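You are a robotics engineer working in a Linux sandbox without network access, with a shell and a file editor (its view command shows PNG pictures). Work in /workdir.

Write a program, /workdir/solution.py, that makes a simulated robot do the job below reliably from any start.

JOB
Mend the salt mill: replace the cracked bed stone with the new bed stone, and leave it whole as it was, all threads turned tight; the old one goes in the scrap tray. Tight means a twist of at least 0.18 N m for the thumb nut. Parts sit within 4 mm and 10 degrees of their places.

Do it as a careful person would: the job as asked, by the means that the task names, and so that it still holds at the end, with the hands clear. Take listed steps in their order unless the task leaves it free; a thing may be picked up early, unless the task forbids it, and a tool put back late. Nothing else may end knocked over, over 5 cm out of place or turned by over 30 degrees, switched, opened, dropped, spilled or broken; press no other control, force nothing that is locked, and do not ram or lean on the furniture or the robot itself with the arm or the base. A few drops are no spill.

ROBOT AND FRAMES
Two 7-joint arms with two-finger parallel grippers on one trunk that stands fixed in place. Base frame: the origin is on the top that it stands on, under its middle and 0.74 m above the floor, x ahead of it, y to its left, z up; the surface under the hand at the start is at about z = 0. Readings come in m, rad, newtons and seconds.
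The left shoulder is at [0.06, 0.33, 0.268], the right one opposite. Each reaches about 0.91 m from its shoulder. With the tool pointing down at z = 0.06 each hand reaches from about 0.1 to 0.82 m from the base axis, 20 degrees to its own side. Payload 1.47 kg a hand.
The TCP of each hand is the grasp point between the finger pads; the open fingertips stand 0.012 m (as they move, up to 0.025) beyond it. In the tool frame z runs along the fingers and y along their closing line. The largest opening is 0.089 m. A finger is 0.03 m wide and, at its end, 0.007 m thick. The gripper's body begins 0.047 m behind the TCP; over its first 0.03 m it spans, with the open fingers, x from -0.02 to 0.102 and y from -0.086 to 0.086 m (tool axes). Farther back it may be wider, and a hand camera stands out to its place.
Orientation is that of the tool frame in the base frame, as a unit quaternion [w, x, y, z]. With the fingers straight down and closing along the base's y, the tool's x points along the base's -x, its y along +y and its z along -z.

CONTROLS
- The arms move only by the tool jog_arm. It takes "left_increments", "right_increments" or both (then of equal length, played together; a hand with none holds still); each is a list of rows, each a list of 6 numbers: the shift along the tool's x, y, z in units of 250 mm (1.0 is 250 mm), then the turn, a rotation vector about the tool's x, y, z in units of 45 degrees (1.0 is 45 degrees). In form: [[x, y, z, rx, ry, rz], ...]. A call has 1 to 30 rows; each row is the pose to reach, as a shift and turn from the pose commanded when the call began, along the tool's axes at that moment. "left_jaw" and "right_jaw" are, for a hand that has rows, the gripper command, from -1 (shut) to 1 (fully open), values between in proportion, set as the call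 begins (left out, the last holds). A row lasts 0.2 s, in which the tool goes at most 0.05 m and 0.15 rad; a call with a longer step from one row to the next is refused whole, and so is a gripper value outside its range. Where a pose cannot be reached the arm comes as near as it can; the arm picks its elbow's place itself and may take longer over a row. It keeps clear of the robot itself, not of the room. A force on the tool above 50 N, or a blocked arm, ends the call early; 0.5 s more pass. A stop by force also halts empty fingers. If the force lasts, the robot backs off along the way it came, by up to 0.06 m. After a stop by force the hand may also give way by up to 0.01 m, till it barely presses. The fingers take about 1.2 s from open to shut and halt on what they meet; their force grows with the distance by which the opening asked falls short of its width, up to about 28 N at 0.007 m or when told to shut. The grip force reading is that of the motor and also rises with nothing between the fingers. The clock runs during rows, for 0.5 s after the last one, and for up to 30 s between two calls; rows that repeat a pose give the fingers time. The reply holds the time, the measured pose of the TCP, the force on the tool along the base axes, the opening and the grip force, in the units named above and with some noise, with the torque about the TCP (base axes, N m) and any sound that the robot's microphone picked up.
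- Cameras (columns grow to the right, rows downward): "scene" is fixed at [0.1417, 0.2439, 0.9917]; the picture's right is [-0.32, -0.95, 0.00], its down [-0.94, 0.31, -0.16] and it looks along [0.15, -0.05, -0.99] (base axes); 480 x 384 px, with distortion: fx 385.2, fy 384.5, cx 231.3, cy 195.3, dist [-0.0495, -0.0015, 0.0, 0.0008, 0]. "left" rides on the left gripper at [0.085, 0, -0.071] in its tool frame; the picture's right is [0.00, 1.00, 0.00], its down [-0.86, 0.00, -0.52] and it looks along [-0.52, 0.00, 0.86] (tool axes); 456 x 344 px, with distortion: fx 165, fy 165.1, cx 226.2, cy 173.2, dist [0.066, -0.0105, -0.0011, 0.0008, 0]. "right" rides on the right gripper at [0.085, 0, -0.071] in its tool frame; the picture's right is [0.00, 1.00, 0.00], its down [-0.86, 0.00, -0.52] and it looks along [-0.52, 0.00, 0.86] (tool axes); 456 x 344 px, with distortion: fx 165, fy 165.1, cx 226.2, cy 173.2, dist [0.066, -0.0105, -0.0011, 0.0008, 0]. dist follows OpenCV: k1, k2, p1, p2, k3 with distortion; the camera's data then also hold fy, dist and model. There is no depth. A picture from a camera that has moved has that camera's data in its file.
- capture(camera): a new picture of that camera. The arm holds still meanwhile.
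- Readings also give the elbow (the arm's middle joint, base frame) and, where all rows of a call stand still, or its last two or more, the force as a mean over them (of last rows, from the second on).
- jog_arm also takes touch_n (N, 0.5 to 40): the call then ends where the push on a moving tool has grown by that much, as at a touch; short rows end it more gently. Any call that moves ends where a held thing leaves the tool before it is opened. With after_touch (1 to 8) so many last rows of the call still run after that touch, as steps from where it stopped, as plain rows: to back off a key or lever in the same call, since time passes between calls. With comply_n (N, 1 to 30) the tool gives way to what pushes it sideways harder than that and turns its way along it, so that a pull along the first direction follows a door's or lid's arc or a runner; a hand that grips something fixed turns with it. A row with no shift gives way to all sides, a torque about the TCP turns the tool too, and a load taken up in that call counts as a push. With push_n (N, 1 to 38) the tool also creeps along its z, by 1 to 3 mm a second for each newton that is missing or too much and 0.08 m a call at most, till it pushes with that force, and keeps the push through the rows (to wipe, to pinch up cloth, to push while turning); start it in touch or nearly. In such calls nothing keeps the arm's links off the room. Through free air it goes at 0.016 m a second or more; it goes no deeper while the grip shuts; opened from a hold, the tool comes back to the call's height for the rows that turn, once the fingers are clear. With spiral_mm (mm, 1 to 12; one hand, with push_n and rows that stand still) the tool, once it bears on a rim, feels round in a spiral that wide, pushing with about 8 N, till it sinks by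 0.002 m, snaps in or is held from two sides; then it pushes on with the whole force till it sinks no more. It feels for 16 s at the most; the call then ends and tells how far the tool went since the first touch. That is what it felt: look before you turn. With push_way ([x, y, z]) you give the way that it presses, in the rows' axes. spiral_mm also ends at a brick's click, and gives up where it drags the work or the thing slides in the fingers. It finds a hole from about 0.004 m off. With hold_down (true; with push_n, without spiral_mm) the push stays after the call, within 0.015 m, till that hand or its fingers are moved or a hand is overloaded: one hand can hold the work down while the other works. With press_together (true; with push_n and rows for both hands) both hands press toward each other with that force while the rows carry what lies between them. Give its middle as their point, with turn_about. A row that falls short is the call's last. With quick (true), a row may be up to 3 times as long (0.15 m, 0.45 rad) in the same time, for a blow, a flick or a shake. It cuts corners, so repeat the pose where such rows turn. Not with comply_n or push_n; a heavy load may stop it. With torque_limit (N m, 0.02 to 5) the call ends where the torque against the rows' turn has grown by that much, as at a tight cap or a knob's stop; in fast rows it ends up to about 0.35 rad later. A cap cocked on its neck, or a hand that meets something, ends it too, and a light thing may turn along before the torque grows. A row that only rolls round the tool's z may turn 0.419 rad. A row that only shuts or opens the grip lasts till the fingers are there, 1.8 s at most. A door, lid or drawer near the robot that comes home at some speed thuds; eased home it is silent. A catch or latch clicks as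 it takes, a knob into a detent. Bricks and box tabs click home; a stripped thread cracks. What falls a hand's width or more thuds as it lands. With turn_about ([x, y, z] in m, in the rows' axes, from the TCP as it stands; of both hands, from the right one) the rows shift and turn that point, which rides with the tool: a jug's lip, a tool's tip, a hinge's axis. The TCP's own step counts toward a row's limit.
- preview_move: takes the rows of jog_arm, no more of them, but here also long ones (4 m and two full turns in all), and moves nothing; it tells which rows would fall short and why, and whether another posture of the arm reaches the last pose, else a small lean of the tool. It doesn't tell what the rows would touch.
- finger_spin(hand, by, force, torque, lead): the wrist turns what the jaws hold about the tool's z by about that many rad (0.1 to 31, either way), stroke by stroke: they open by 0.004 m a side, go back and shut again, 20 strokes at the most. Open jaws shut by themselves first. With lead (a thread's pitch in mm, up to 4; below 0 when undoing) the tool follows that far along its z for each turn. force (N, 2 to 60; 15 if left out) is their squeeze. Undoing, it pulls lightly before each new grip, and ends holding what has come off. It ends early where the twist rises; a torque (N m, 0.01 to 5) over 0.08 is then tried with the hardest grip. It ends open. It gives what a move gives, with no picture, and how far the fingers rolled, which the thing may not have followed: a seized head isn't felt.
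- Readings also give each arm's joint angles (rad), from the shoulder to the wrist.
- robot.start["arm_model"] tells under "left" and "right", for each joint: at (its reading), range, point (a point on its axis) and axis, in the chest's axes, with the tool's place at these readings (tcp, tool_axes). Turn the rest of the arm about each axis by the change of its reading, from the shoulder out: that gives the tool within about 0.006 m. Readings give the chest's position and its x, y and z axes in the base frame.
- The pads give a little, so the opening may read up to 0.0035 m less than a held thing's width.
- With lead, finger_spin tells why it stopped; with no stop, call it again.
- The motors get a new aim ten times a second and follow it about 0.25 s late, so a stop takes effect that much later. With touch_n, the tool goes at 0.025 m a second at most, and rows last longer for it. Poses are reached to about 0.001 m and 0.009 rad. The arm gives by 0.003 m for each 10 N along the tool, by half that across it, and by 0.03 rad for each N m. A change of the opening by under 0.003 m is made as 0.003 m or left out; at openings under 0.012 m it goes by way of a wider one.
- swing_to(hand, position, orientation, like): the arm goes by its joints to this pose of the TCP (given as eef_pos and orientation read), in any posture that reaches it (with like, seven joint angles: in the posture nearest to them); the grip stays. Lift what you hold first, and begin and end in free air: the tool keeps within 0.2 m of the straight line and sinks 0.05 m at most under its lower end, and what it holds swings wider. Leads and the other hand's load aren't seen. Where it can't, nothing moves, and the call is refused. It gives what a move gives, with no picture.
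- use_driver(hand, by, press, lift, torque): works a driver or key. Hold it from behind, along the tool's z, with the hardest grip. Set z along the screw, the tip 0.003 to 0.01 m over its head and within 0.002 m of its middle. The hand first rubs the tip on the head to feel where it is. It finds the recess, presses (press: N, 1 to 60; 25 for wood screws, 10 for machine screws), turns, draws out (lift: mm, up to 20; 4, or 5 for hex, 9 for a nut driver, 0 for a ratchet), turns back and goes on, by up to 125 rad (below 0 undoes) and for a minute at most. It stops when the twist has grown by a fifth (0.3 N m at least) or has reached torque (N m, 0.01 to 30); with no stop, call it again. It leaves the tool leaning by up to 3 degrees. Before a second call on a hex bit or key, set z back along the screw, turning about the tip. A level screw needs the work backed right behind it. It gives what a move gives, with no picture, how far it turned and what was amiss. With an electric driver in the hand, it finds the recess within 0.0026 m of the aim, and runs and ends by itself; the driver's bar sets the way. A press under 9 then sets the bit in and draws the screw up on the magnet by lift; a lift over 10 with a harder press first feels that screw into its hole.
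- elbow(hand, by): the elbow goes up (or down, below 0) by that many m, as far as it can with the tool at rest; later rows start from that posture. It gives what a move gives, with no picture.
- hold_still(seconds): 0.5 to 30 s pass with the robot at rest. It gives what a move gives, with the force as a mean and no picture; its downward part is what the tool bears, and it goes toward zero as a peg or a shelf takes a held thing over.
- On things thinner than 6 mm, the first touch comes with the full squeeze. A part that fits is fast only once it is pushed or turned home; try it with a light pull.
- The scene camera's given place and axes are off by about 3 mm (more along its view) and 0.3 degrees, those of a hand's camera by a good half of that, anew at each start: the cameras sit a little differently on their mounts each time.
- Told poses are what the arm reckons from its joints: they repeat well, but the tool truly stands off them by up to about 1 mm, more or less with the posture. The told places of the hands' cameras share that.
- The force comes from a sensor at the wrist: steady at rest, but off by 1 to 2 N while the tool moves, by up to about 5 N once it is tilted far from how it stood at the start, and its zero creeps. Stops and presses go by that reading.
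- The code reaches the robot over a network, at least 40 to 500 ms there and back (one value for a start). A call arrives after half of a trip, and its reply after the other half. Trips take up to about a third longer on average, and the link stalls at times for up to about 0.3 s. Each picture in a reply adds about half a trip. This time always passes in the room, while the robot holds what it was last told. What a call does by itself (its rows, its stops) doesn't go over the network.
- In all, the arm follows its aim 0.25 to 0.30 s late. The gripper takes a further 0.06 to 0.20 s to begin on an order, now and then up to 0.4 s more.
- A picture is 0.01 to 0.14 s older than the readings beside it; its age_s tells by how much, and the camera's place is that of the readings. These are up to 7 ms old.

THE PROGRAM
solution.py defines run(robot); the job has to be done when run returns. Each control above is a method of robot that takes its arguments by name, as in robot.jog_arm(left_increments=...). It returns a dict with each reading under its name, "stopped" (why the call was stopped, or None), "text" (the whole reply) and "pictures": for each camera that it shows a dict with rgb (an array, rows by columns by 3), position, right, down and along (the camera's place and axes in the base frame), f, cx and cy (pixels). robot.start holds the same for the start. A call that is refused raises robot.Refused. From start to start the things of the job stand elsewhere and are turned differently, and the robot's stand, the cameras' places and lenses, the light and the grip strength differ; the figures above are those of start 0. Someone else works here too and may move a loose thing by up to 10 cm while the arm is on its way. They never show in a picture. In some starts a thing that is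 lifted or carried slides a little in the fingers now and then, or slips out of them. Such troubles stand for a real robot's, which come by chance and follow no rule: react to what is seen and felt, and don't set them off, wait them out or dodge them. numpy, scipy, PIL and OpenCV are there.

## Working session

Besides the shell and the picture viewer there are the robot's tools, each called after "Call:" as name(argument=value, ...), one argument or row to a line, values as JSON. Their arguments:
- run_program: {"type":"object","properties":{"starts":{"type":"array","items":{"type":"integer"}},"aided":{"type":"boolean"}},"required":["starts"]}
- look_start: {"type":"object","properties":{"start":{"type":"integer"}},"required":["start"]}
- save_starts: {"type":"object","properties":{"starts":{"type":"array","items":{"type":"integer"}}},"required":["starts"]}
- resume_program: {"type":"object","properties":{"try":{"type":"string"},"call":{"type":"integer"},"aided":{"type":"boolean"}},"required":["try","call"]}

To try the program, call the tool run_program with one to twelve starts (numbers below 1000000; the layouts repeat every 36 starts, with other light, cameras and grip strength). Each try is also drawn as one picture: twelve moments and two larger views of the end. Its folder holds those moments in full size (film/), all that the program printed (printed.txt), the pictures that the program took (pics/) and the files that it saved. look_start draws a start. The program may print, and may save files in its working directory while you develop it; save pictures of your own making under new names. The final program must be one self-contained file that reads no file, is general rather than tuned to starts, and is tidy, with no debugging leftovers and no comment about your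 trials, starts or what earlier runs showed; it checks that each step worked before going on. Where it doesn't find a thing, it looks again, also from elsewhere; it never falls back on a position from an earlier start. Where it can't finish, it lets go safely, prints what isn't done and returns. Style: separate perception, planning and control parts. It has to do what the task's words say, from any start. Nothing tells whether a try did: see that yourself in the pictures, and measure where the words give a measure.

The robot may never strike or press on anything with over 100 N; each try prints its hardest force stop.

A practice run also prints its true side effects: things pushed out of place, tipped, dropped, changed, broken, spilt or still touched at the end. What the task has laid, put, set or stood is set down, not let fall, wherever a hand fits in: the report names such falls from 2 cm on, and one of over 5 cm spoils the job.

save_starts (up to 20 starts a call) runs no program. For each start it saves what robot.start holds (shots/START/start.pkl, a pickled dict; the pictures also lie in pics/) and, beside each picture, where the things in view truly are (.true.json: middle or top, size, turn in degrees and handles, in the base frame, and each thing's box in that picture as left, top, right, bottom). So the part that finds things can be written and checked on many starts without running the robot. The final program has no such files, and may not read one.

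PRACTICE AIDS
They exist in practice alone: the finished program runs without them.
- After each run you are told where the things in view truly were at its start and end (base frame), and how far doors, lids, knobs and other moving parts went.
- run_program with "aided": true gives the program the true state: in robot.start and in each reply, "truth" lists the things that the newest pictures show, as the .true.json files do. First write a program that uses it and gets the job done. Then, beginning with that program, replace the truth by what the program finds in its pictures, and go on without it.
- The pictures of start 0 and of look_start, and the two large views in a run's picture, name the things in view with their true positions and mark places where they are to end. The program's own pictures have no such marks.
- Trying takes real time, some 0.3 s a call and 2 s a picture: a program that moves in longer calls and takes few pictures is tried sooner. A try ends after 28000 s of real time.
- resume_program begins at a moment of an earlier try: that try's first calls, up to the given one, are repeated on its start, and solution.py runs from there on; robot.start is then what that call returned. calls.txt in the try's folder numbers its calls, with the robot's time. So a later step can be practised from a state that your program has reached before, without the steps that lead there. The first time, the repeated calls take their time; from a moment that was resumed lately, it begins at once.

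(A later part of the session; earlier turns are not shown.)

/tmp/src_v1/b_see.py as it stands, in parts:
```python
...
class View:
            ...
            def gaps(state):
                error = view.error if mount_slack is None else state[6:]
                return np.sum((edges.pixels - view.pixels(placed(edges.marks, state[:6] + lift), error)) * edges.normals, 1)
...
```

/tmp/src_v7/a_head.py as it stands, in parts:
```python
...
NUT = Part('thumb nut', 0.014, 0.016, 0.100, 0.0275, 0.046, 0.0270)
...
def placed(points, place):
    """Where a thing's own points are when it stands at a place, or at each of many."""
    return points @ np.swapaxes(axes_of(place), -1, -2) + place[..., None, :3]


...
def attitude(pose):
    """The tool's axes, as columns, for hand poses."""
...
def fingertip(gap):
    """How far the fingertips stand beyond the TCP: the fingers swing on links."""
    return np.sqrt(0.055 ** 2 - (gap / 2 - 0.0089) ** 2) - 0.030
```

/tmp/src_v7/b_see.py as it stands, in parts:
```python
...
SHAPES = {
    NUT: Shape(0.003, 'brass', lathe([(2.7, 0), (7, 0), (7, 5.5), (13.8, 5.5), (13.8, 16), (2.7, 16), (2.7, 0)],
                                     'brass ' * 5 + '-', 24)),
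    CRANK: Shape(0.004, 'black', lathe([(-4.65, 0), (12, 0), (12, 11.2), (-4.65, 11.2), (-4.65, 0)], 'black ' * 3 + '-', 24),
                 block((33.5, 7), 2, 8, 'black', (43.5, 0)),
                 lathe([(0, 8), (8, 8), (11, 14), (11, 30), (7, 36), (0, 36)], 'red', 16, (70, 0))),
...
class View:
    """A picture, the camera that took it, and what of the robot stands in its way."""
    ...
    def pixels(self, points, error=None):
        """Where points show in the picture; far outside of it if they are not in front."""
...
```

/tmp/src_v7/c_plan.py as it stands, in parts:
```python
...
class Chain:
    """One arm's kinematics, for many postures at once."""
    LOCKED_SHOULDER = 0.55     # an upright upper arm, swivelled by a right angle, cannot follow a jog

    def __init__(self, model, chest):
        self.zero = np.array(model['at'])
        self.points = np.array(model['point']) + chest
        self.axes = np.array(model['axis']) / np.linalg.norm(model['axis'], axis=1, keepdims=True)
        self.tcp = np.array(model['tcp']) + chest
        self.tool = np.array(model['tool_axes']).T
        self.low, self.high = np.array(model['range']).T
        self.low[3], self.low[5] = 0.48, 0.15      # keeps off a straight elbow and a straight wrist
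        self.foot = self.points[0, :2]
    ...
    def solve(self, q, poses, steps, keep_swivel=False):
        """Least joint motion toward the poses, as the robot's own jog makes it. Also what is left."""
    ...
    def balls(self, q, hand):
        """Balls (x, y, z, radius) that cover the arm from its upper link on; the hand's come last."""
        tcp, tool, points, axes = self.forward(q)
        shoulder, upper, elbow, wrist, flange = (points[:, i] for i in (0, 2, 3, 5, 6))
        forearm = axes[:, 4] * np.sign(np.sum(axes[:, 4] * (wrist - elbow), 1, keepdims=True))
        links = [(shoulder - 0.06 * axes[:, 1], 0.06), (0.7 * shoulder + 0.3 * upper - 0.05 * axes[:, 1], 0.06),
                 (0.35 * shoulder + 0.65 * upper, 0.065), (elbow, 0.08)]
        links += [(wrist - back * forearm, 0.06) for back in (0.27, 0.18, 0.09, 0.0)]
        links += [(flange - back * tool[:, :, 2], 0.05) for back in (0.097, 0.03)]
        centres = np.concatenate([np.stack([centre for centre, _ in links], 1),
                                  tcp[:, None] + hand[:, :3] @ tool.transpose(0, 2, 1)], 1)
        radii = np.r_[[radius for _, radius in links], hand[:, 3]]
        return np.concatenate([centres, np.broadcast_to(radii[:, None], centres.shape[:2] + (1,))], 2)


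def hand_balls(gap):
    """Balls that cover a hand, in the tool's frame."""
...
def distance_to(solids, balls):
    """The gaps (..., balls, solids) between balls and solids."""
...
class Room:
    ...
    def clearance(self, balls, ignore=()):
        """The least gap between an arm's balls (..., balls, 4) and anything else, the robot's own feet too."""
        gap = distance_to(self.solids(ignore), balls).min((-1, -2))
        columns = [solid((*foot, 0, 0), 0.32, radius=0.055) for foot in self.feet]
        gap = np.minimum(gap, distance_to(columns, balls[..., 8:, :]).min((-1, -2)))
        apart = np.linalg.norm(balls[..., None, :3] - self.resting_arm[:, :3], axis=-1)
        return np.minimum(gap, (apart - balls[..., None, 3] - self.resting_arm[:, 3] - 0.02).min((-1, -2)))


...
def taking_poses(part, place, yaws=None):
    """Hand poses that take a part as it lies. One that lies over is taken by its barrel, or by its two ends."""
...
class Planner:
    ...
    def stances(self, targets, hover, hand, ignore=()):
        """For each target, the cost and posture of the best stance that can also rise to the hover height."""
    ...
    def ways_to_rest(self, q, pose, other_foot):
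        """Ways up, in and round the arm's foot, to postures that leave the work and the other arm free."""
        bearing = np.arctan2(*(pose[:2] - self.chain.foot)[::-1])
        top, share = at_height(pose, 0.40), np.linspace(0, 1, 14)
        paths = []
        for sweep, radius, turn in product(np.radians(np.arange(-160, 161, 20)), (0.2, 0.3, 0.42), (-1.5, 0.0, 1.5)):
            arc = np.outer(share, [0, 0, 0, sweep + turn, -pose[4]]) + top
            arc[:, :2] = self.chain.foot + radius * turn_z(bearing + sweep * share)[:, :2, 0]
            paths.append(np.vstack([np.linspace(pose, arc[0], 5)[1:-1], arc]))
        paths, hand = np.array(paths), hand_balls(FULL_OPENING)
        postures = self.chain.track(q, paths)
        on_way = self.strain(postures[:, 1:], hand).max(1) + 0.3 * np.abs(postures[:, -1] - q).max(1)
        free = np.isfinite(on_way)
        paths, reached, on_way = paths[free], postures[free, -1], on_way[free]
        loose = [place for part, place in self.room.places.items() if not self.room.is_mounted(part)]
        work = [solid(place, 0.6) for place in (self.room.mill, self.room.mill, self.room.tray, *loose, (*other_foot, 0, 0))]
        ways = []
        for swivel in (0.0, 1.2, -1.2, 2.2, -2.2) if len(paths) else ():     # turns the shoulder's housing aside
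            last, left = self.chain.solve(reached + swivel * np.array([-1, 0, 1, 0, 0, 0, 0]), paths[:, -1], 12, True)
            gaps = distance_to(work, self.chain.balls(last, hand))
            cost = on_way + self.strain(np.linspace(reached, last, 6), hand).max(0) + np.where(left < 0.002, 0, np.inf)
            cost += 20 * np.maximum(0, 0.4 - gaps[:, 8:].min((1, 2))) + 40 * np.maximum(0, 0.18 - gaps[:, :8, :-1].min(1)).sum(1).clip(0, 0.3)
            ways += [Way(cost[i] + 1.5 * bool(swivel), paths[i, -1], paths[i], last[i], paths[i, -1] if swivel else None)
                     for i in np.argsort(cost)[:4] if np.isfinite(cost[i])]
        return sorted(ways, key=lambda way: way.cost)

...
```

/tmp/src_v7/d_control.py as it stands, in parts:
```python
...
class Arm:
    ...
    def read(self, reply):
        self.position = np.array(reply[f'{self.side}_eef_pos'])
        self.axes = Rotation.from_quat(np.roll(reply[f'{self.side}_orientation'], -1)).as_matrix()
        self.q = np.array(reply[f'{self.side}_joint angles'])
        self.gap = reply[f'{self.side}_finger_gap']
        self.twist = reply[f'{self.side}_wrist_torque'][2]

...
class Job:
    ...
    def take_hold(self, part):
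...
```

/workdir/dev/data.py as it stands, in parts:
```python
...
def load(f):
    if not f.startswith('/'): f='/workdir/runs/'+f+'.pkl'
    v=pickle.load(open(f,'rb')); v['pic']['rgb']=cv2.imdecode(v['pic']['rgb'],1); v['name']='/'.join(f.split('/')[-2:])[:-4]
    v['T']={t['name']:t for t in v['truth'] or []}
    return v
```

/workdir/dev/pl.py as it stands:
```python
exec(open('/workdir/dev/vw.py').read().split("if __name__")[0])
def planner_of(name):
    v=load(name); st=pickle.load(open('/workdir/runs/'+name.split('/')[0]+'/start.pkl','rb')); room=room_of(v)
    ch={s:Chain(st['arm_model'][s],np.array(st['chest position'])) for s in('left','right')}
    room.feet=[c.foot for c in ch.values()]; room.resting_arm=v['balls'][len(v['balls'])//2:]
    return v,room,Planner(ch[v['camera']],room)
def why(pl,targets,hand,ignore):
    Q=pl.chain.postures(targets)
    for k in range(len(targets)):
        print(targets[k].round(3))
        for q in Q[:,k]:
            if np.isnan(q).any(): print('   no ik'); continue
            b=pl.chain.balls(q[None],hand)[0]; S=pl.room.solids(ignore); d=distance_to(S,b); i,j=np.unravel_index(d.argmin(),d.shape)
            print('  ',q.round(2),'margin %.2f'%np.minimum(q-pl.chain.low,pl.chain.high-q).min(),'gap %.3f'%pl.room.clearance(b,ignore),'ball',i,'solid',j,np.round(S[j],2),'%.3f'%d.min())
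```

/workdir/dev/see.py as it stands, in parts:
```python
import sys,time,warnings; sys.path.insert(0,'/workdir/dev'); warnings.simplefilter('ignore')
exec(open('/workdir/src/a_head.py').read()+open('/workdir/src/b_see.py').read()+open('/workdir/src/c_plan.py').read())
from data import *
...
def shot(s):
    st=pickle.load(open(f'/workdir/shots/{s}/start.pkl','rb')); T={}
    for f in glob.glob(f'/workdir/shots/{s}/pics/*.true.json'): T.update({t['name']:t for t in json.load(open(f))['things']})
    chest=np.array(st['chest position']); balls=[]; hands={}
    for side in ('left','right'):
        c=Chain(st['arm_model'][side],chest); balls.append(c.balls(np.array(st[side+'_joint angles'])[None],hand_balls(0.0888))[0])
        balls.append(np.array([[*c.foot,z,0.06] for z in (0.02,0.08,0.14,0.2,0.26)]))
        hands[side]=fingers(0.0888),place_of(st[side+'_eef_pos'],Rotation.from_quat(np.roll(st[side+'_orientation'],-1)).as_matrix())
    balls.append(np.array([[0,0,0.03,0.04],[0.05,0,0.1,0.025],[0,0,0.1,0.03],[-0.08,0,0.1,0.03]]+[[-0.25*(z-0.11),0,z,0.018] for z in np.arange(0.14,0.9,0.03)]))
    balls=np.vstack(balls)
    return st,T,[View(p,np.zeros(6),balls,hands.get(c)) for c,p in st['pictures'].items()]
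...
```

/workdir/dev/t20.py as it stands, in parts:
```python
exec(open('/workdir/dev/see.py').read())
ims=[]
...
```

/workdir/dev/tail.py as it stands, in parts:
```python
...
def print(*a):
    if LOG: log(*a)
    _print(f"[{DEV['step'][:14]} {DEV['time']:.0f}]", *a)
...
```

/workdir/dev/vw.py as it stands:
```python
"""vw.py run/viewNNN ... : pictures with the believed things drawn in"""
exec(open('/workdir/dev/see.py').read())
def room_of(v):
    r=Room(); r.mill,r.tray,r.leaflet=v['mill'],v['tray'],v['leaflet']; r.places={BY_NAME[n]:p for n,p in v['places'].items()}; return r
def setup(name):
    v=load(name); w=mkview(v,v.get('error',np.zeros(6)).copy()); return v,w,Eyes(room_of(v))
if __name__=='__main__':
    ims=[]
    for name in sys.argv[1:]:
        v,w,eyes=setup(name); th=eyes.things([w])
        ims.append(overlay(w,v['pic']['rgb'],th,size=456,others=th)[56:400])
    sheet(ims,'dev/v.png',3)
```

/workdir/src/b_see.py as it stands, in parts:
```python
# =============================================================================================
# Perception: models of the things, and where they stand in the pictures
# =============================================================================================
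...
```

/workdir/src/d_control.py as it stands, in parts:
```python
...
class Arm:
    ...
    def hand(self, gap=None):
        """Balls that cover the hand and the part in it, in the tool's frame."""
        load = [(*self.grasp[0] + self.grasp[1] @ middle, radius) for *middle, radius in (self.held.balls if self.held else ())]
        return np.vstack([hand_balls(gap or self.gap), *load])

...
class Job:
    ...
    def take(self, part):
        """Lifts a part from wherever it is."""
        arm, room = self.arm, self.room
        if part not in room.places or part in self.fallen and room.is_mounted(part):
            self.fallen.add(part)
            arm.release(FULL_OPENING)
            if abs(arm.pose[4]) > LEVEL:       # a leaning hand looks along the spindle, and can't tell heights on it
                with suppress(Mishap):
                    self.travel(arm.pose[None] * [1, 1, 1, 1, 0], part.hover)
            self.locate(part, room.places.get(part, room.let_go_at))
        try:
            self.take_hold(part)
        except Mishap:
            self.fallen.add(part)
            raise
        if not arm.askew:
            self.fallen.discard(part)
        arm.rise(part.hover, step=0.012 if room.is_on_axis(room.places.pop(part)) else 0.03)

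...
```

```bash
cd /workdir; export OMP_NUM_THREADS=1 OPENBLAS_NUM_THREADS=1; cat > dev/t23.py <<'E'
exec(open('/workdir/dev/pl.py').read())
for name in ('056_start1003/view013','056_start1003/view015','056_start1003/view016','056_start427/view001','056_start427/view004','056_start427/view005','056_start433/view004'):
    v=load(name); B=v['balls']; a,b=B[:len(B)//2],B[len(B)//2:]
    d=np.linalg.norm(a[:,None,:3]-b[:,:3],axis=2)-a[:,None,3]-b[:,3]
    idx=np.dstack(np.unravel_index(np.argsort(d.ravel())[:5],d.shape))[0]
    print(name,v['pose'].round(2),[(int(i),int(j),round(float(d[i,j]),3)) for i,j in idx])
    if name.endswith('16'): print(a[:14].round(3)); print(b[:8].round(3))
v,room,pl=planner_of('056_start418/view043')
print('leaflet',room.leaflet,'mill',room.mill)
room.places[NUT]=np.array([0.4144,0.361,0,0,0,0.])
T=taking_poses(NUT,room.places[NUT])
print(pl.stances(T,NUT.hover,hand_balls(NUT.opening),[NUT])[0].round(1))
why(pl,T[[0,3]],hand_balls(NUT.opening),[NUT])
E
python3 dev/t23.py 2>&1 | cut -c1-200
```

```text
056_start1003/view013 [ 0.11 -0.1   0.17 -1.84  0.  ] [(8, 2, 0.144), (9, 2, 0.151), (10, 2, 0.159), (13, 2, 0.165), (13, 1, 0.167)]
056_start1003/view015 [ 0.11 -0.1   0.15  2.48  0.  ] [(8, 2, 0.147), (9, 2, 0.159), (10, 2, 0.168), (17, 0, 0.168), (19, 2, 0.176)]
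056_start1003/view016 [ 0.11 -0.1   0.15  1.59  0.  ] [(11, 0, 0.134), (8, 2, 0.146), (11, 1, 0.158), (9, 2, 0.159), (12, 0, 0.164)]
[[ 0.002  0.313  0.268  0.06 ]
 [ 0.012  0.317  0.356  0.06 ]
 [ 0.059  0.333  0.458  0.065]
 [ 0.065  0.282  0.562  0.08 ]
 [ 0.077  0.177  0.572  0.06 ]
 [ 0.085  0.11   0.513  0.06 ]
 [ 0.093  0.043  0.453  0.06 ]
 [ 0.101 -0.024  0.393  0.06 ]
 [ 0.111 -0.099  0.394  0.05 ]
 [ 0.11  -0.099  0.327  0.05 ]
 [ 0.11  -0.099  0.317  0.045]
 [ 0.112 -0.188  0.222  0.022]
 [ 0.111 -0.155  0.247  0.02 ]
 [ 0.109 -0.06   0.267  0.025]]
[[ 0.044 -0.388  0.268  0.06 ]
 [-0.01  -0.362  0.334  0.06 ]
 [-0.061 -0.296  0.411  0.065]
 [-0.101 -0.312  0.518  0.08 ]
 [-0.076 -0.373  0.602  0.06 ]
 [-0.012 -0.434  0.617  0.06 ]
 [ 0.052 -0.495  0.632  0.06 ]
 [ 0.116 -0.557  0.646  0.06 ]]
056_start427/view001 [ 0.11 -0.1   0.17  1.56 -0.  ] [(11, 0, 0.096), (12, 0, 0.129), (11, 1, 0.157), (25, 0, 0.163), (19, 0, 0.164)]
056_start427/view004 [ 0.11 -0.1   0.15  2.48  0.  ] [(11, 0, 0.138), (18, 0, 0.141), (17, 0, 0.142), (19, 0, 0.145), (12, 0, 0.149)]
056_start427/view005 [ 0.11 -0.1   0.15  0.91  0.  ] [(11, 0, 0.12), (12, 0, 0.138), (24, 0, 0.145), (25, 0, 0.147), (23, 0, 0.153)]
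056_start433/view004 [ 0.11 -0.1   0.15  2.46 -0.  ] [(11, 0, 0.137), (18, 0, 0.142), (17, 0, 0.144), (19, 0, 0.145), (12, 0, 0.149)]
leaflet [0.447 0.227 0.    0.051 0.    0.   ] mill [ 0.341  0.25   0.    -1.57   0.     0.   ]
[inf inf inf inf inf inf inf inf inf inf inf inf inf inf inf inf inf inf inf inf inf inf inf inf]
[0.414 0.361 0.027 0.    0.   ]
   [-0.09  0.07  0.    2.66  0.    0.41  3.05] margin 0.00 gap 0.004 ball 20 solid 10 [ 0.34  0.25 -1.57  0.08  0.06  0.    0.01] 0.004
   [-0.55  0.07  0.45  2.66 -0.08  0.41  3.11] margin -0.06 gap 0.004 ball 20 solid 10 [ 0.34  0.25 -1.57  0.08  0.06  0.    0.01] 0.004
   [-1.02  0.11  0.9   2.66 -0.22  0.42 -3.07] margin -0.02 gap 0.004 ball 20 solid 10 [ 0.34  0.25 -1.57  0.08  0.06  0.    0.01] 0.004
   [-1.55  0.47  1.35  2.6  -0.86  0.61 -2.61] margin 0.45 gap 0.004 ball 20 solid 10 [ 0.34  0.25 -1.57  0.08  0.06  0.    0.01] 0.004
   [ 0.38  0.07 -0.45  2.66  0.08  0.41  2.99] margin 0.06 gap 0.004 ball 20 solid 10 [ 0.34  0.25 -1.57  0.08  0.06  0.    0.01] 0.004
   [ 0.85  0.11 -0.9   2.66  0.22  0.42  2.9 ] margin 0.16 gap 0.004 ball 20 solid 10 [ 0.34  0.25 -1.57  0.08  0.06  0.    0.01] 0.004
   [ 1.38  0.46 -1.35  2.6   0.86  0.61  2.43] margin 0.46 gap 0.004 ball 20 solid 10 [ 0.34  0.25 -1.57  0.08  0.06  0.    0.01] 0.004
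[0.414 0.361 0.027 0.785 0.   ]
   [-0.09  0.07  0.    2.66  0.    0.41 -2.44] margin 0.26 gap -0.005 ball 22 solid 16 [0.55 0.23 0.05 0.09 0.21 0.   0.03] -0.005
   [-0.55  0.07  0.45  2.66 -0.08  0.41 -2.38] margin 0.26 gap -0.005 ball 22 solid 16 [0.55 0.23 0.05 0.09 0.21 0.   0.03] -0.005
   [-1.02  0.11  0.9   2.66 -0.22  0.42 -2.29] margin 0.27 gap -0.005 ball 22 solid 16 [0.55 0.23 0.05 0.09 0.21 0.   0.03] -0.005
   [-1.55  0.47  1.35  2.6  -0.86  0.61 -1.82] margin 0.46 gap -0.005 ball 22 solid 16 [0.55 0.23 0.05 0.09 0.21 0.   0.03] -0.005
   [ 0.38  0.07 -0.45  2.66  0.08  0.41 -2.5 ] margin 0.26 gap -0.005 ball 22 solid 16 [0.55 0.23 0.05 0.09 0.21 0.   0.03] -0.005
   [ 0.85  0.11 -0.9   2.66  0.22  0.42 -2.6 ] margin 0.27 gap -0.005 ball 22 solid 16 [0.55 0.23 0.05 0.09 0.21 0.   0.03] -0.005
   [ 1.38  0.46 -1.35  2.6   0.86  0.61 -3.06] margin -0.01 gap -0.005 ball 22 solid 16 [0.55 0.23 0.05 0.09 0.21 0.   0.03] -0.005
```

```bash
cd /workdir; export OMP_NUM_THREADS=1 OPENBLAS_NUM_THREADS=1; ls runs/056_start1003/film | head -20; cat > dev/t24.py <<'E'
exec(open('/workdir/dev/pl.py').read())
from PIL import Image
v=load('056_start1003/view016'); st=pickle.load(open('/workdir/runs/056_start1003/start.pkl','rb'))
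f=sorted(glob.glob('/workdir/runs/056_start1003/film/*'))
im=np.array(Image.open(f[4]).convert('RGB')); print(f[4],im.shape,st['pictures']['scene']['rgb'].shape)
w=View(st['pictures']['scene'],np.zeros(6),v['balls'])
s=1000/im.shape[1]; im=cv2.resize(im,None,fx=s,fy=s,interpolation=cv2.INTER_CUBIC); s=1000/w.size[0]
B=v['balls']; n=len(B)//2
for k,b in enumerate(B):
    if k%n>13: continue
    p=w.pixels(b[:3])*s; r=b[3]/np.linalg.norm(b[:3]-w.eye)*w.focal[0]*s
    cv2.circle(im,tuple(int(x) for x in p),int(r),(255,0,0) if k<n else (0,255,0),1); cv2.putText(im,str(k%n),tuple(int(x) for x in p),0,0.5,(0,0,255),1)
Image.fromarray(im).save('/workdir/dev/v.png')
for sd in ('left','right'):
    m=st['arm_model'][sd]; print(sd,np.round(m['at'],2),'\n',np.round(m['point'],3).tolist(),'\n',np.round(m['axis'],2).tolist())
E
python3 dev/t24.py 2>&1 | cut -c1-260
```

```text
00_0s.png
01_66s.png
02_111s.png
03_152s.png
04_198s.png
05_247s.png
06_298s.png
07_374s.png
08_473s.png
09_586s.png
10_728s.png
11_857s.png
/workdir/runs/056_start1003/film/04_198s.png (400, 640, 3) (384, 480, 3)
left [ 0.59 -0.2   0.09  2.01  0.02  1.33 -2.47] 
 [[0.06, 0.33, 0.0], [0.06, 0.33, 0.0], [0.012, 0.362, 0.287], [0.052, 0.33, 0.298], [0.326, 0.111, 0.292], [0.326, 0.111, 0.292], [0.386, 0.064, 0.196]] 
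 [[0.0, 0.0, -1.0], [0.55, 0.83, 0.0], [0.16, -0.11, -0.98], [0.62, 0.78, 0.02], [-0.76, 0.6, 0.24], [0.62, 0.78, 0.0], [-0.0, 0.0, 1.0]]
right [-1.05 -0.58  0.67  2.13  0.35  1.49  2.65] 
 [[0.06, -0.33, 0.0], [0.06, -0.33, 0.0], [-0.02, -0.191, 0.245], [0.025, -0.205, 0.268], [0.344, -0.345, 0.314], [0.344, -0.345, 0.314], [0.411, -0.381, 0.217]] 
 [[0.0, 0.0, 1.0], [0.87, 0.5, 0.0], [-0.27, 0.47, 0.84], [0.42, 0.84, -0.34], [0.88, -0.47, -0.08], [0.47, 0.88, 0.0], [-0.0, 0.0, -1.0]]
```

View /workdir/dev/v.png

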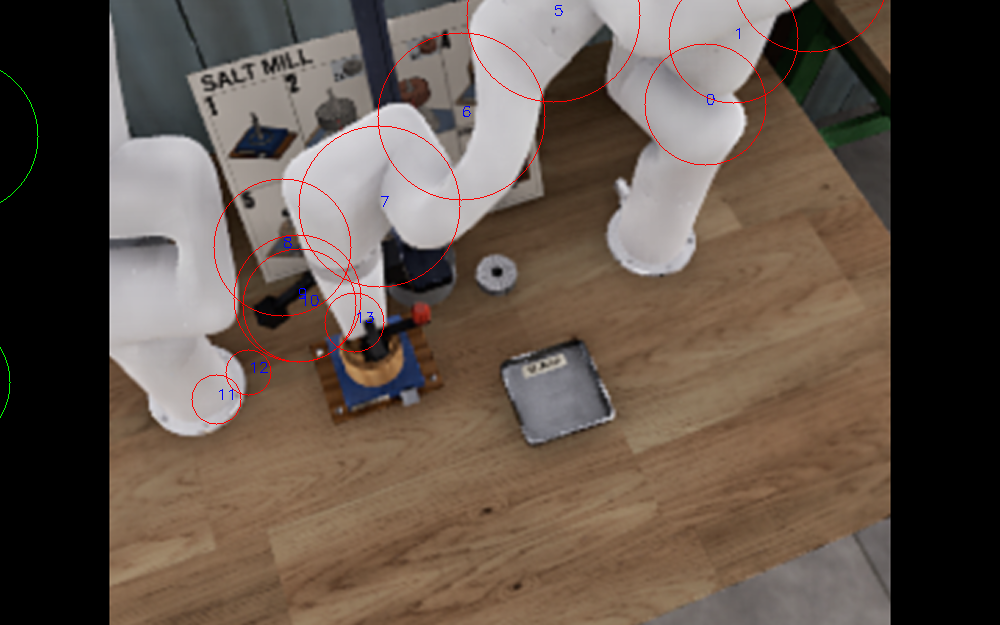

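```bash
cd /workdir; export OMP_NUM_THREADS=1 OPENBLAS_NUM_THREADS=1; sed -i "s/im=np.array(Image.open(f\[4\]).convert('RGB'))/im=np.array(Image.open(f[4]).convert('RGB'))[:,70:570]/" dev/t24.py; python3 dev/t24.py >/dev/null 2>&1
```

```text
(no output)
```

View /workdir/dev/v.png

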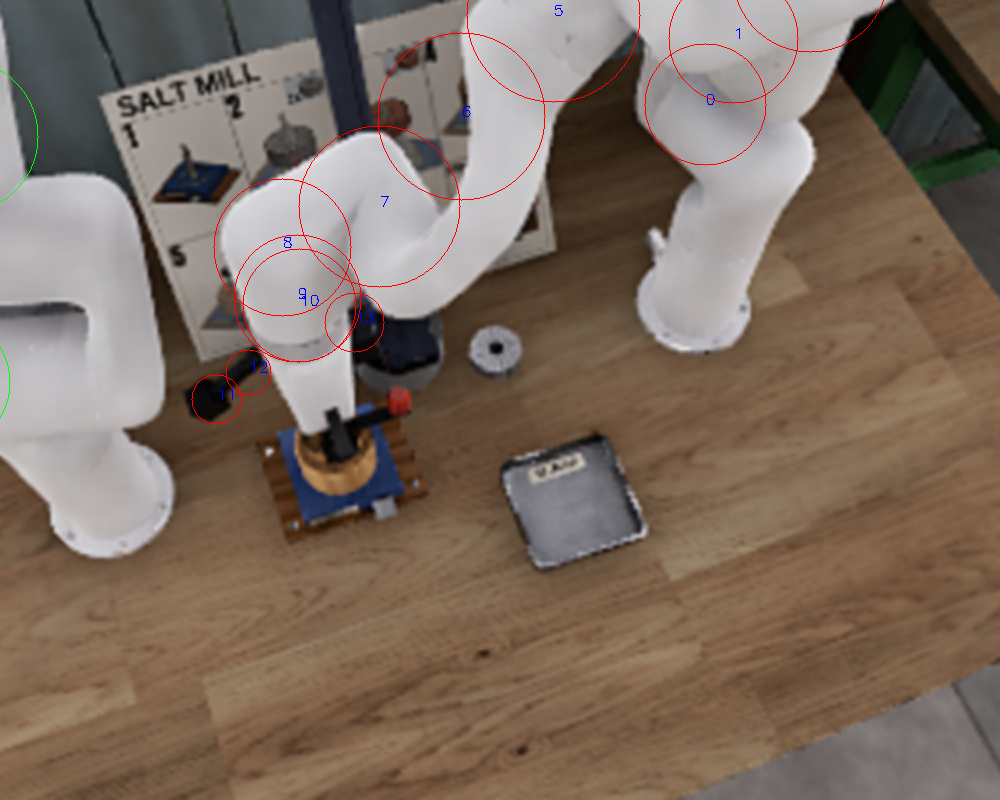

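```bash
cd /workdir; export OMP_NUM_THREADS=1 OPENBLAS_NUM_THREADS=1; python3 - <<'E'
import re
p='/workdir/src/c_plan.py'; s=open(p).read()
old=s[s.index("        links = [(shoulder - 0.06"):s.index("        links += [(wrist - back * forearm")]
new='''        aside = axes * self.axes[0, 2]         # the links bulge to one side, and the two arms are mirror images
        links = [(shoulder + 0.06 * aside[:, 1], 0.06), (0.7 * shoulder + 0.3 * upper + 0.05 * aside[:, 1], 0.06),
                 (0.35 * shoulder + 0.65 * upper, 0.065), (elbow, 0.08)]
'''
s=s.replace(old,new); open(p,'w').write(s)
E
cat > dev/t25.py <<'E'
exec(open('/workdir/dev/see.py').read())
from PIL import Image
ims=[]
for s in map(int,sys.argv[1:]):
    st=pickle.load(open(f'/workdir/shots/{s}/start.pkl','rb')); pic=st['pictures']['scene']; w=View(pic,np.zeros(6),np.array([[0,0,0,0.01]]))
    k=1.25; im=cv2.resize(pic['rgb'],None,fx=k,fy=k,interpolation=cv2.INTER_CUBIC)
    for side,col in (('left',(255,0,0)),('right',(0,200,0))):
        c=Chain(st['arm_model'][side],np.array(st['chest position']))
        for i,b in enumerate(c.balls(np.array(st[side+'_joint angles'])[None],hand_balls(0.0888))[0][:12]):
            p=w.pixels(b[:3])*k; r=b[3]/np.linalg.norm(b[:3]-w.eye)*w.focal[0]*k
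            if abs(p).max()<2000: cv2.circle(im,tuple(int(x) for x in p),int(r),col,1); cv2.putText(im,str(i),tuple(int(x) for x in p),0,0.4,(0,0,255),1)
    ims.append(im)
Image.fromarray(np.vstack([np.hstack(ims[i:i+3]) for i in range(0,len(ims),3)])).save('/workdir/dev/v.png')
E
python3 dev/t25.py 31 67 1 3 6 9
```

```text
(no output)
```

View /workdir/dev/v.png

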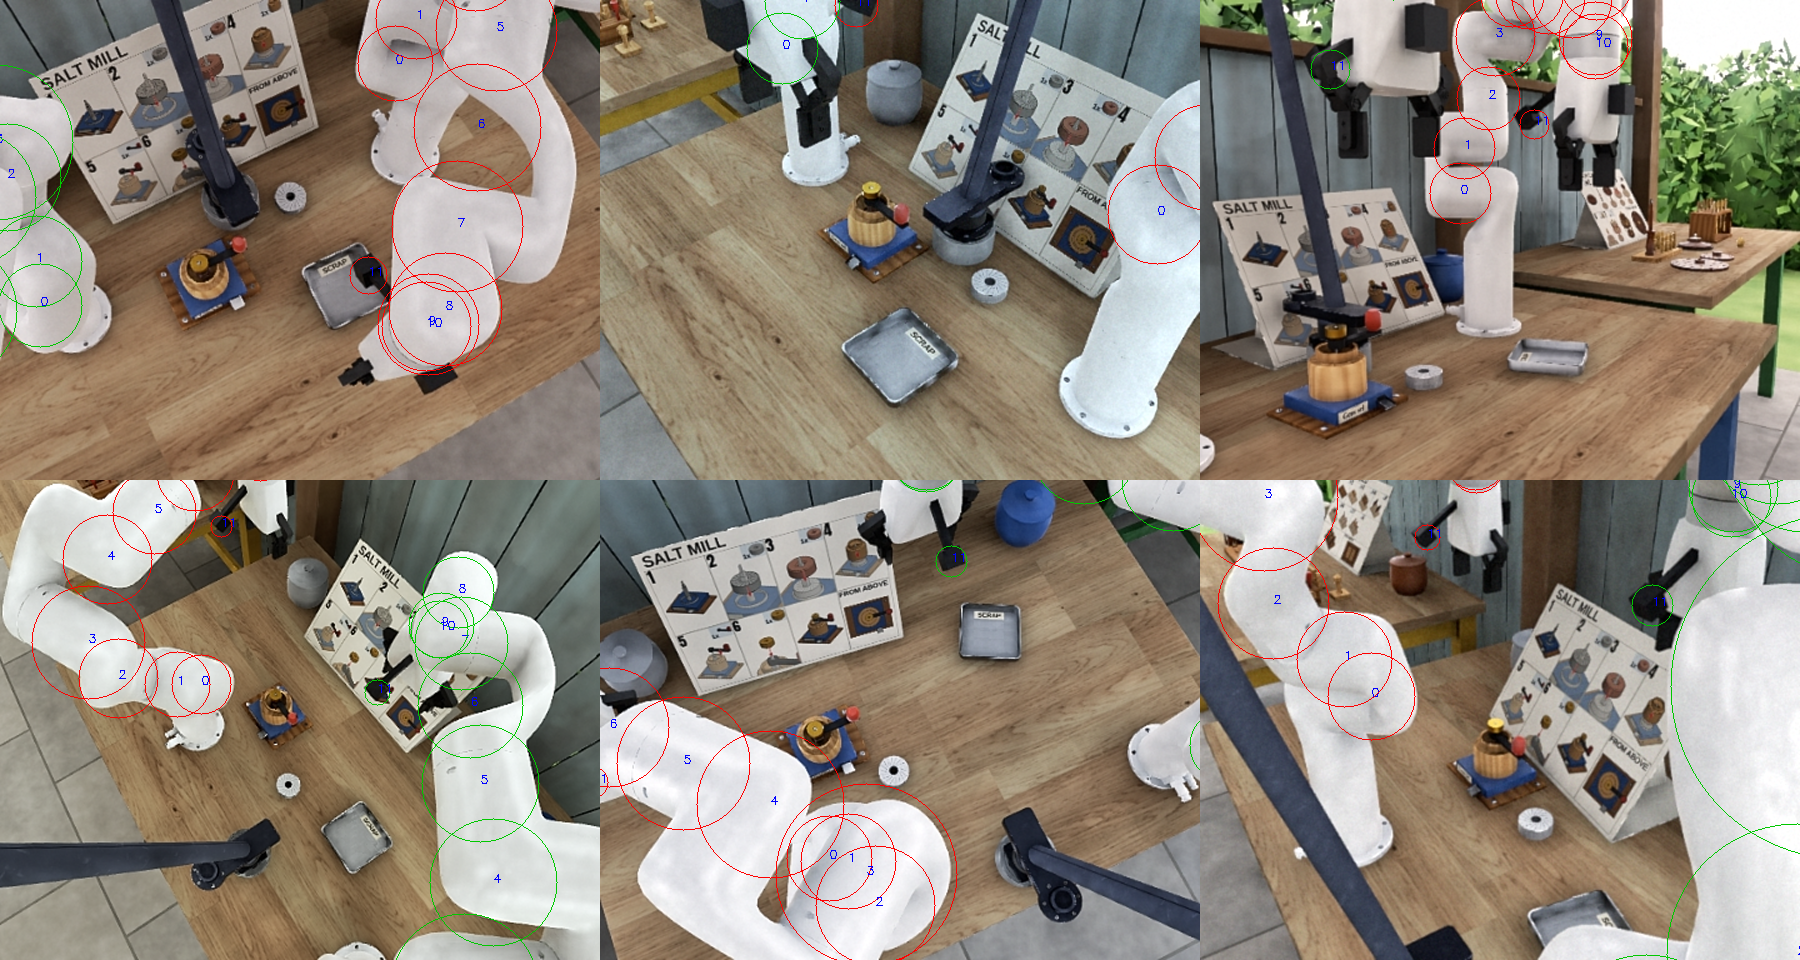

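```bash
cd /workdir; export OMP_NUM_THREADS=1 OPENBLAS_NUM_THREADS=1; python3 - <<'E'
p='/workdir/src/c_plan.py'; s=open(p).read()
old=s[s.index("        aside = axes * self.axes[0, 2]"):s.index("        links += [(flange - back * tool")]
new='''        aside = axes * self.axes[0, 2]         # the links bulge to one side, and the two arms are mirror images
        links = [(shoulder + 0.06 * aside[:, 1], 0.06), (0.7 * shoulder + 0.3 * upper + 0.05 * aside[:, 1], 0.06),
                 (0.35 * shoulder + 0.65 * upper, 0.065), (elbow, 0.08), (elbow - 0.06 * aside[:, 3], 0.055)]
        links += [(wrist - back * forearm, 0.06) for back in (0.27, 0.18, 0.0)]
        links += [(wrist - back * forearm - 0.065 * aside[:, 5], 0.045) for back in (0.08, 0.0)]
'''
s=s.replace(old,new); open(p,'w').write(s)
E
sed -i 's/\[0\]\[:12\]/[0][:14]/' dev/t25.py; python3 dev/t25.py 31 103 21 3 6 9
```

```text
(no output)
```

View /workdir/dev/v.png

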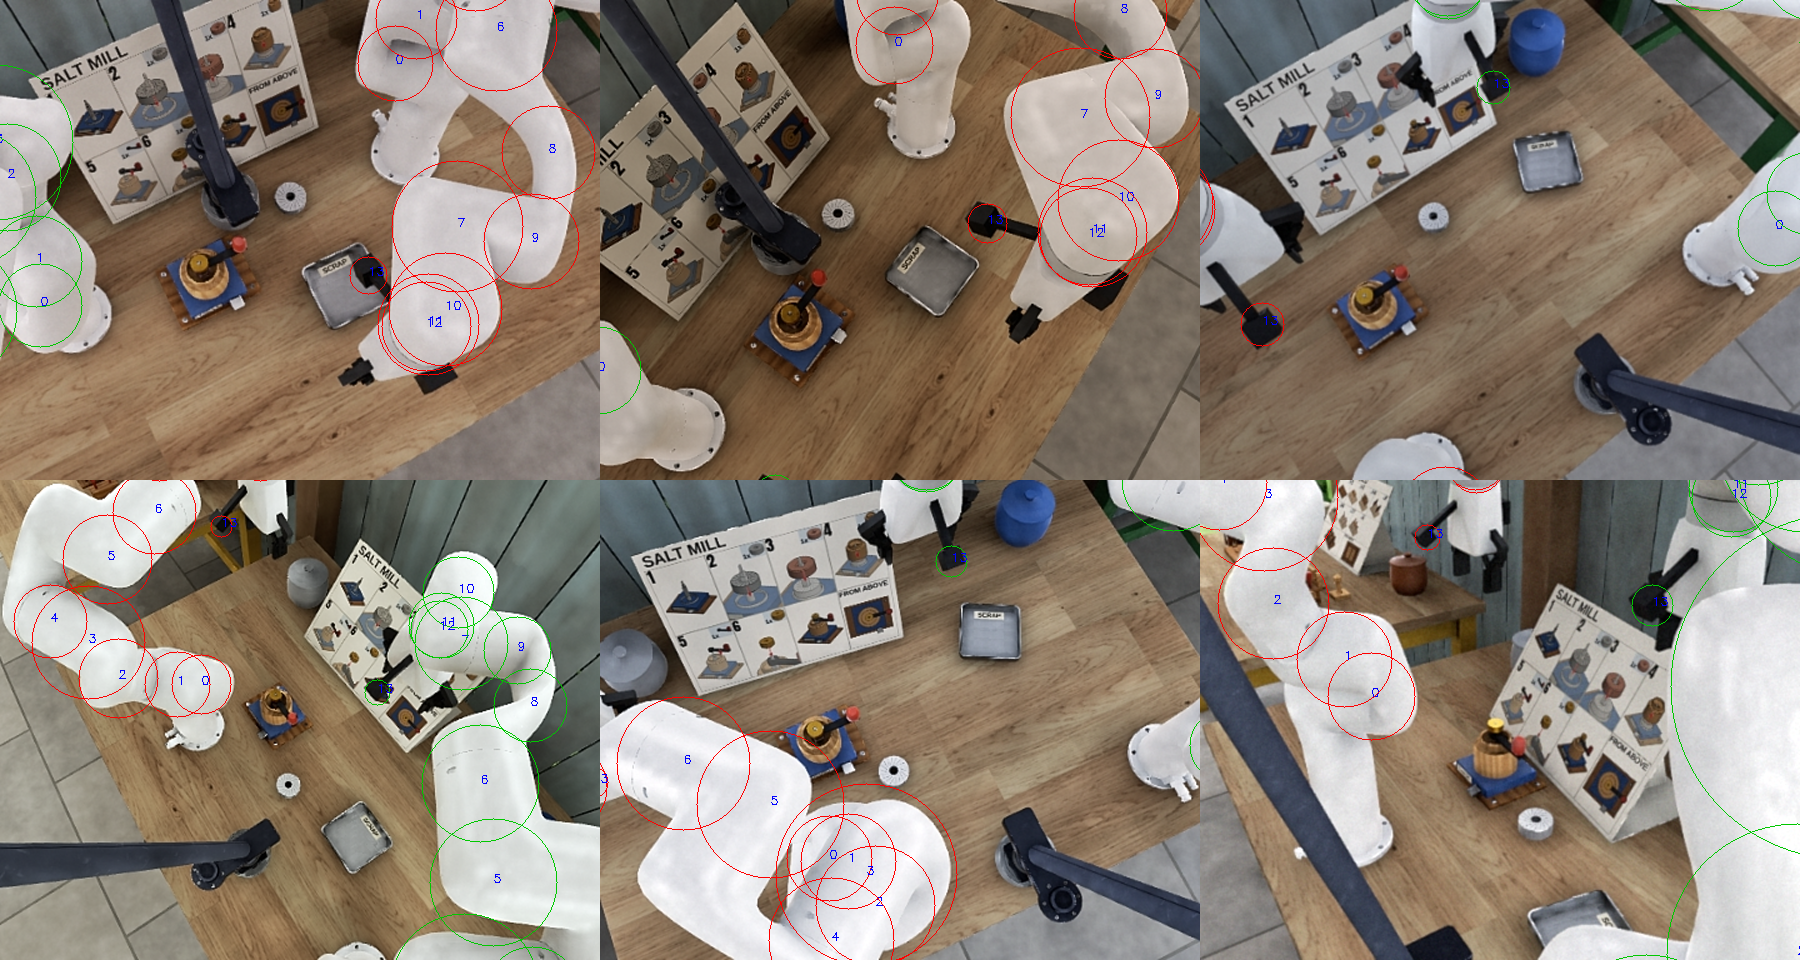

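```bash
cd /workdir; export OMP_NUM_THREADS=1 OPENBLAS_NUM_THREADS=1; python3 - <<'E'
p='/workdir/src/c_plan.py'; s=open(p).read()
def sub(a,b,n=1):
    global s
    assert s.count(a)==n,(a,s.count(a)); s=s.replace(a,b)
sub('''(elbow, 0.08), (elbow - 0.06 * aside[:, 3], 0.055)]
''','''(elbow, 0.08)]
        links += [(point - 0.075 * aside[:, 3], 0.05) for point in (elbow, wrist - 0.3 * forearm)]
''')
sub('''cannot follow a jog
''','''cannot follow a jog
    FLANGE = 11                # the first of an arm's balls that move with the hand
''')
sub("balls[..., 8:, :]","balls[..., Chain.FLANGE:, :]")
sub('''            gaps = distance_to(work, self.chain.balls(last, hand))
''','''            link_gaps, hand_gaps = np.split(distance_to(work, self.chain.balls(last, hand)), [Chain.FLANGE], 1)
''')
sub("20 * np.maximum(0, 0.4 - gaps[:, 8:].min((1, 2))) + 40 * np.maximum(0, 0.18 - gaps[:, :8, :-1].min(1)).sum(1).clip(0, 0.3)",
    "20 * np.maximum(0, 0.4 - hand_gaps.min((1, 2)))\n            cost += 40 * np.maximum(0, 0.18 - link_gaps[..., :-1].min(1)).sum(1).clip(0, 0.3)")
open(p,'w').write(s)
E
grep -n "preview\|REFUSED" runs/056_start418/log.txt | tail -5 | cut -c1-200; grep -A9 "view 43" runs/056_start418/log.txt | cut -c1-190
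cat > dev/t23.py <<'E'
exec(open('/workdir/dev/pl.py').read())
v,room,pl=planner_of('056_start418/view043')
for place in (np.r_[0.418,0.3491,0.0044,np.radians([283.3,0,39])],np.array([0.4144,0.361,0,0,0,0.])):
    room.places[NUT]=place; part=NUT
    T=taking_poses(NUT,place)
    for op in (0.046,0.036): print('take',op,pl.stances(T,NUT.hover,hand_balls(op),[NUT])[0].round(1))
    middle = placed(SHAPES[part].middle[None], place)[0]
    top = placed(SHAPES[part].corners[:, 0], place)[:, 2].max()
    T = np.array([[*middle[:2], top, *turn] for turn in product(np.arange(12) * np.pi / 6, (0, 0.35, -0.35))])
    T[:, :3] -= fingertip(0.0) * attitude(T)[..., 2]
    for op in (0.0,0.0888): print('drag',op,pl.stances(T,NUT.hover,hand_balls(op),[NUT])[0].round(1))
E
python3 dev/t23.py 2>&1 | cut -c1-260
```

```text
235:  REFUSED swing_to it found no way there; nothing moved
        view 43
      find_fallen thumb nut -> [418.0, 349.1, 4.4, 283.3, 0.0, 39.0] ev 0.85 2.7s
   508.8 jog_arm l n=4  p=[0.3584, 0.3112, 0.2999] yaw=-42 F=[0.2, -0.1, -0.2] Tz=0.0 g=0.0888 q=[0.0, -0.6, 0.0, 2.4, 0.0, 1.4, 2.5]
   510.7 jog_arm l n=4  p=[0.3226, 0.474, 0.2998] yaw=-42 F=[0.0, 0.0, -0.7] Tz=0.0 g=0.0888 q=[-0.1, -0.7, -0.3, 2.4, -0.2, 1.4, 2.1]
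   513.0 jog_arm l n=2  p=[0.3503, 0.4068, 0.2998] yaw=-42 F=[0.2, -0.2, -0.4] Tz=0.0 g=0.0888 q=[-0.1, -0.6, -0.2, 2.4, -0.1, 1.4, 2.3]
   515.1 jog_arm l n=5  p=[0.3414, 0.2261, 0.2993] yaw=-42 F=[0.1, 0.2, -0.6] Tz=0.0 g=0.0888 q=[0.1, -0.6, 0.2, 2.4, 0.1, 1.4, 2.6]
   517.4 jog_arm l n=2  p=[0.358, 0.2889, 0.3] yaw=-42 F=[-0.3, -0.3, -0.6] Tz=0.0 g=0.0888 q=[0.1, -0.6, 0.1, 2.4, 0.0, 1.4, 2.5]
   519.5 jog_arm l n=5  p=[0.3277, 0.464, 0.3002] yaw=-42 F=[-0.2, -0.2, -0.5] Tz=0.0 g=0.0888 q=[-0.1, -0.6, -0.3, 2.4, -0.2, 1.4, 2.1]
   523.2 jog_arm l n=13  p=[-0.0267, 0.6159, 0.3994] yaw=39 F=[0.0, -0.1, -0.6] Tz=-0.01 g=0.0888 q=[-0.7, -0.8, -0.6, 2.0, -0.5, 1.8, 2.5]
Mishap: the left arm has no clear way to where it is needed.
take 0.046 [inf inf inf inf inf inf]
take 0.036 [inf inf inf inf inf inf]
drag 0.0 [inf inf inf 2.2 inf inf 2.6 inf inf 2.  2.2 2.1 2.  1.8 inf inf 2.7 inf inf inf inf inf 2.7 inf 2.4 1.9 inf 2.  2.1 2.2 2.  inf 1.8 2.2 inf 2.7]
drag 0.0888 [inf inf inf inf inf inf inf inf inf inf inf inf inf inf inf inf inf inf inf inf inf inf 3.4 inf inf inf inf inf inf inf inf inf inf inf inf inf]
take 0.046 [inf inf inf inf inf inf inf inf inf inf inf inf inf inf inf inf inf inf inf inf inf inf inf inf]
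take 0.036 [inf inf inf inf inf inf inf inf inf inf inf inf inf inf inf inf inf inf inf inf inf inf inf inf]
drag 0.0 [inf inf inf 2.8 inf inf 2.7 inf inf 2.5 2.7 2.5 2.5 2.3 inf inf 4.1 inf inf inf inf inf inf inf inf 2.6 inf 2.5 2.5 2.7 2.5 inf 2.3 2.8 inf 4.1]
drag 0.0888 [inf inf inf inf inf inf inf inf inf inf inf inf inf inf inf inf inf inf inf inf inf inf inf inf inf inf inf inf inf inf inf inf inf inf inf inf]
```

```bash
cd /workdir; export OMP_NUM_THREADS=1 OPENBLAS_NUM_THREADS=1; cat dev/ed.py; python3 - <<'E'
exec(open('/workdir/dev/ed.py').read())
sub(D,"hand_balls(gap or self.gap)","hand_balls(self.gap if gap is None else gap)")
sub(D,'''            self.take_hold(part)
        except Mishap:
            self.fallen.add(part)
            raise
''','''            self.take_hold(part)
        except Mishap as mishap:
            if not isinstance(mishap, OutOfReach):
                self.fallen.add(part)
            raise
''')
E
cat > dev/t23.py <<'E'
exec(open('/workdir/dev/pl.py').read())
v,room,pl=planner_of('056_start1003/view016'); st=pickle.load(open('/workdir/runs/056_start1003/start.pkl','rb'))
R=Chain(st['arm_model']['right'],np.array(st['chest position']))
qr,left=R.solve(np.array([[-0.3,-0.7,-0.5,2.0,-0.3,1.7,-2.3]]),np.array([[0.1709,-0.6084,0.3996,np.radians(-94),0]]),10); print(qr,left)
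b=R.balls(qr,hand_balls(0.0888))[0]; print(b[0],v['balls'][len(v['balls'])//2])
for yaw,z in ((142,0.147),(105,0.147),(91,0.147),(91,0.157),(74,0.147),(60,0.147)):
    q,_=pl.chain.solve(np.array([[1.3,0,0.2,2.3,0,0.8,-0.1]]),np.array([[0.1095,-0.0995,z,np.radians(yaw),0]]),10)
    a=pl.chain.balls(q,hand_balls(0.0888))[0]
    d=np.linalg.norm(a[:,None,:3]-b[:,:3],axis=2)-a[:,None,3]-b[:,3]
    idx=np.dstack(np.unravel_index(np.argsort(d.ravel())[:3],d.shape))[0]
    print(yaw,z,[(int(i),int(j),round(float(d[i,j]),3)) for i,j in idx])
E
python3 dev/t23.py 2>&1 | cut -c1-260
```

```text
B='/workdir/src/b_see.py'; A='/workdir/src/a_head.py'; D='/workdir/src/d_control.py'; C='/workdir/src/c_plan.py'
def sub(f,a,b):
    s=open(f).read(); assert s.count(a)==1,(f,a,s.count(a)); open(f,'w').write(s.replace(a,b))
def between(f,a,b,new):
    s=open(f).read(); i=s.index(a); j=s.index(b,i); open(f,'w').write(s[:i]+new+s[j:])
[[-0.33  -0.704 -0.515  2.043 -0.329  1.726 -2.291]] [0.]
[ 0.079 -0.273  0.268  0.06 ] [ 0.044 -0.388  0.268  0.06 ]
142 0.147 [(21, 0, 0.058), (22, 0, 0.061), (20, 0, 0.061)]
105 0.147 [(14, 0, 0.031), (15, 0, 0.05), (22, 0, 0.069)]
91 0.147 [(14, 0, 0.02), (15, 0, 0.045), (22, 0, 0.072)]
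91 0.157 [(14, 0, 0.016), (15, 0, 0.043), (22, 0, 0.073)]
74 0.147 [(14, 0, 0.019), (15, 0, 0.044), (14, 1, 0.07)]
60 0.147 [(14, 0, 0.027), (15, 0, 0.048), (14, 1, 0.068)]
```

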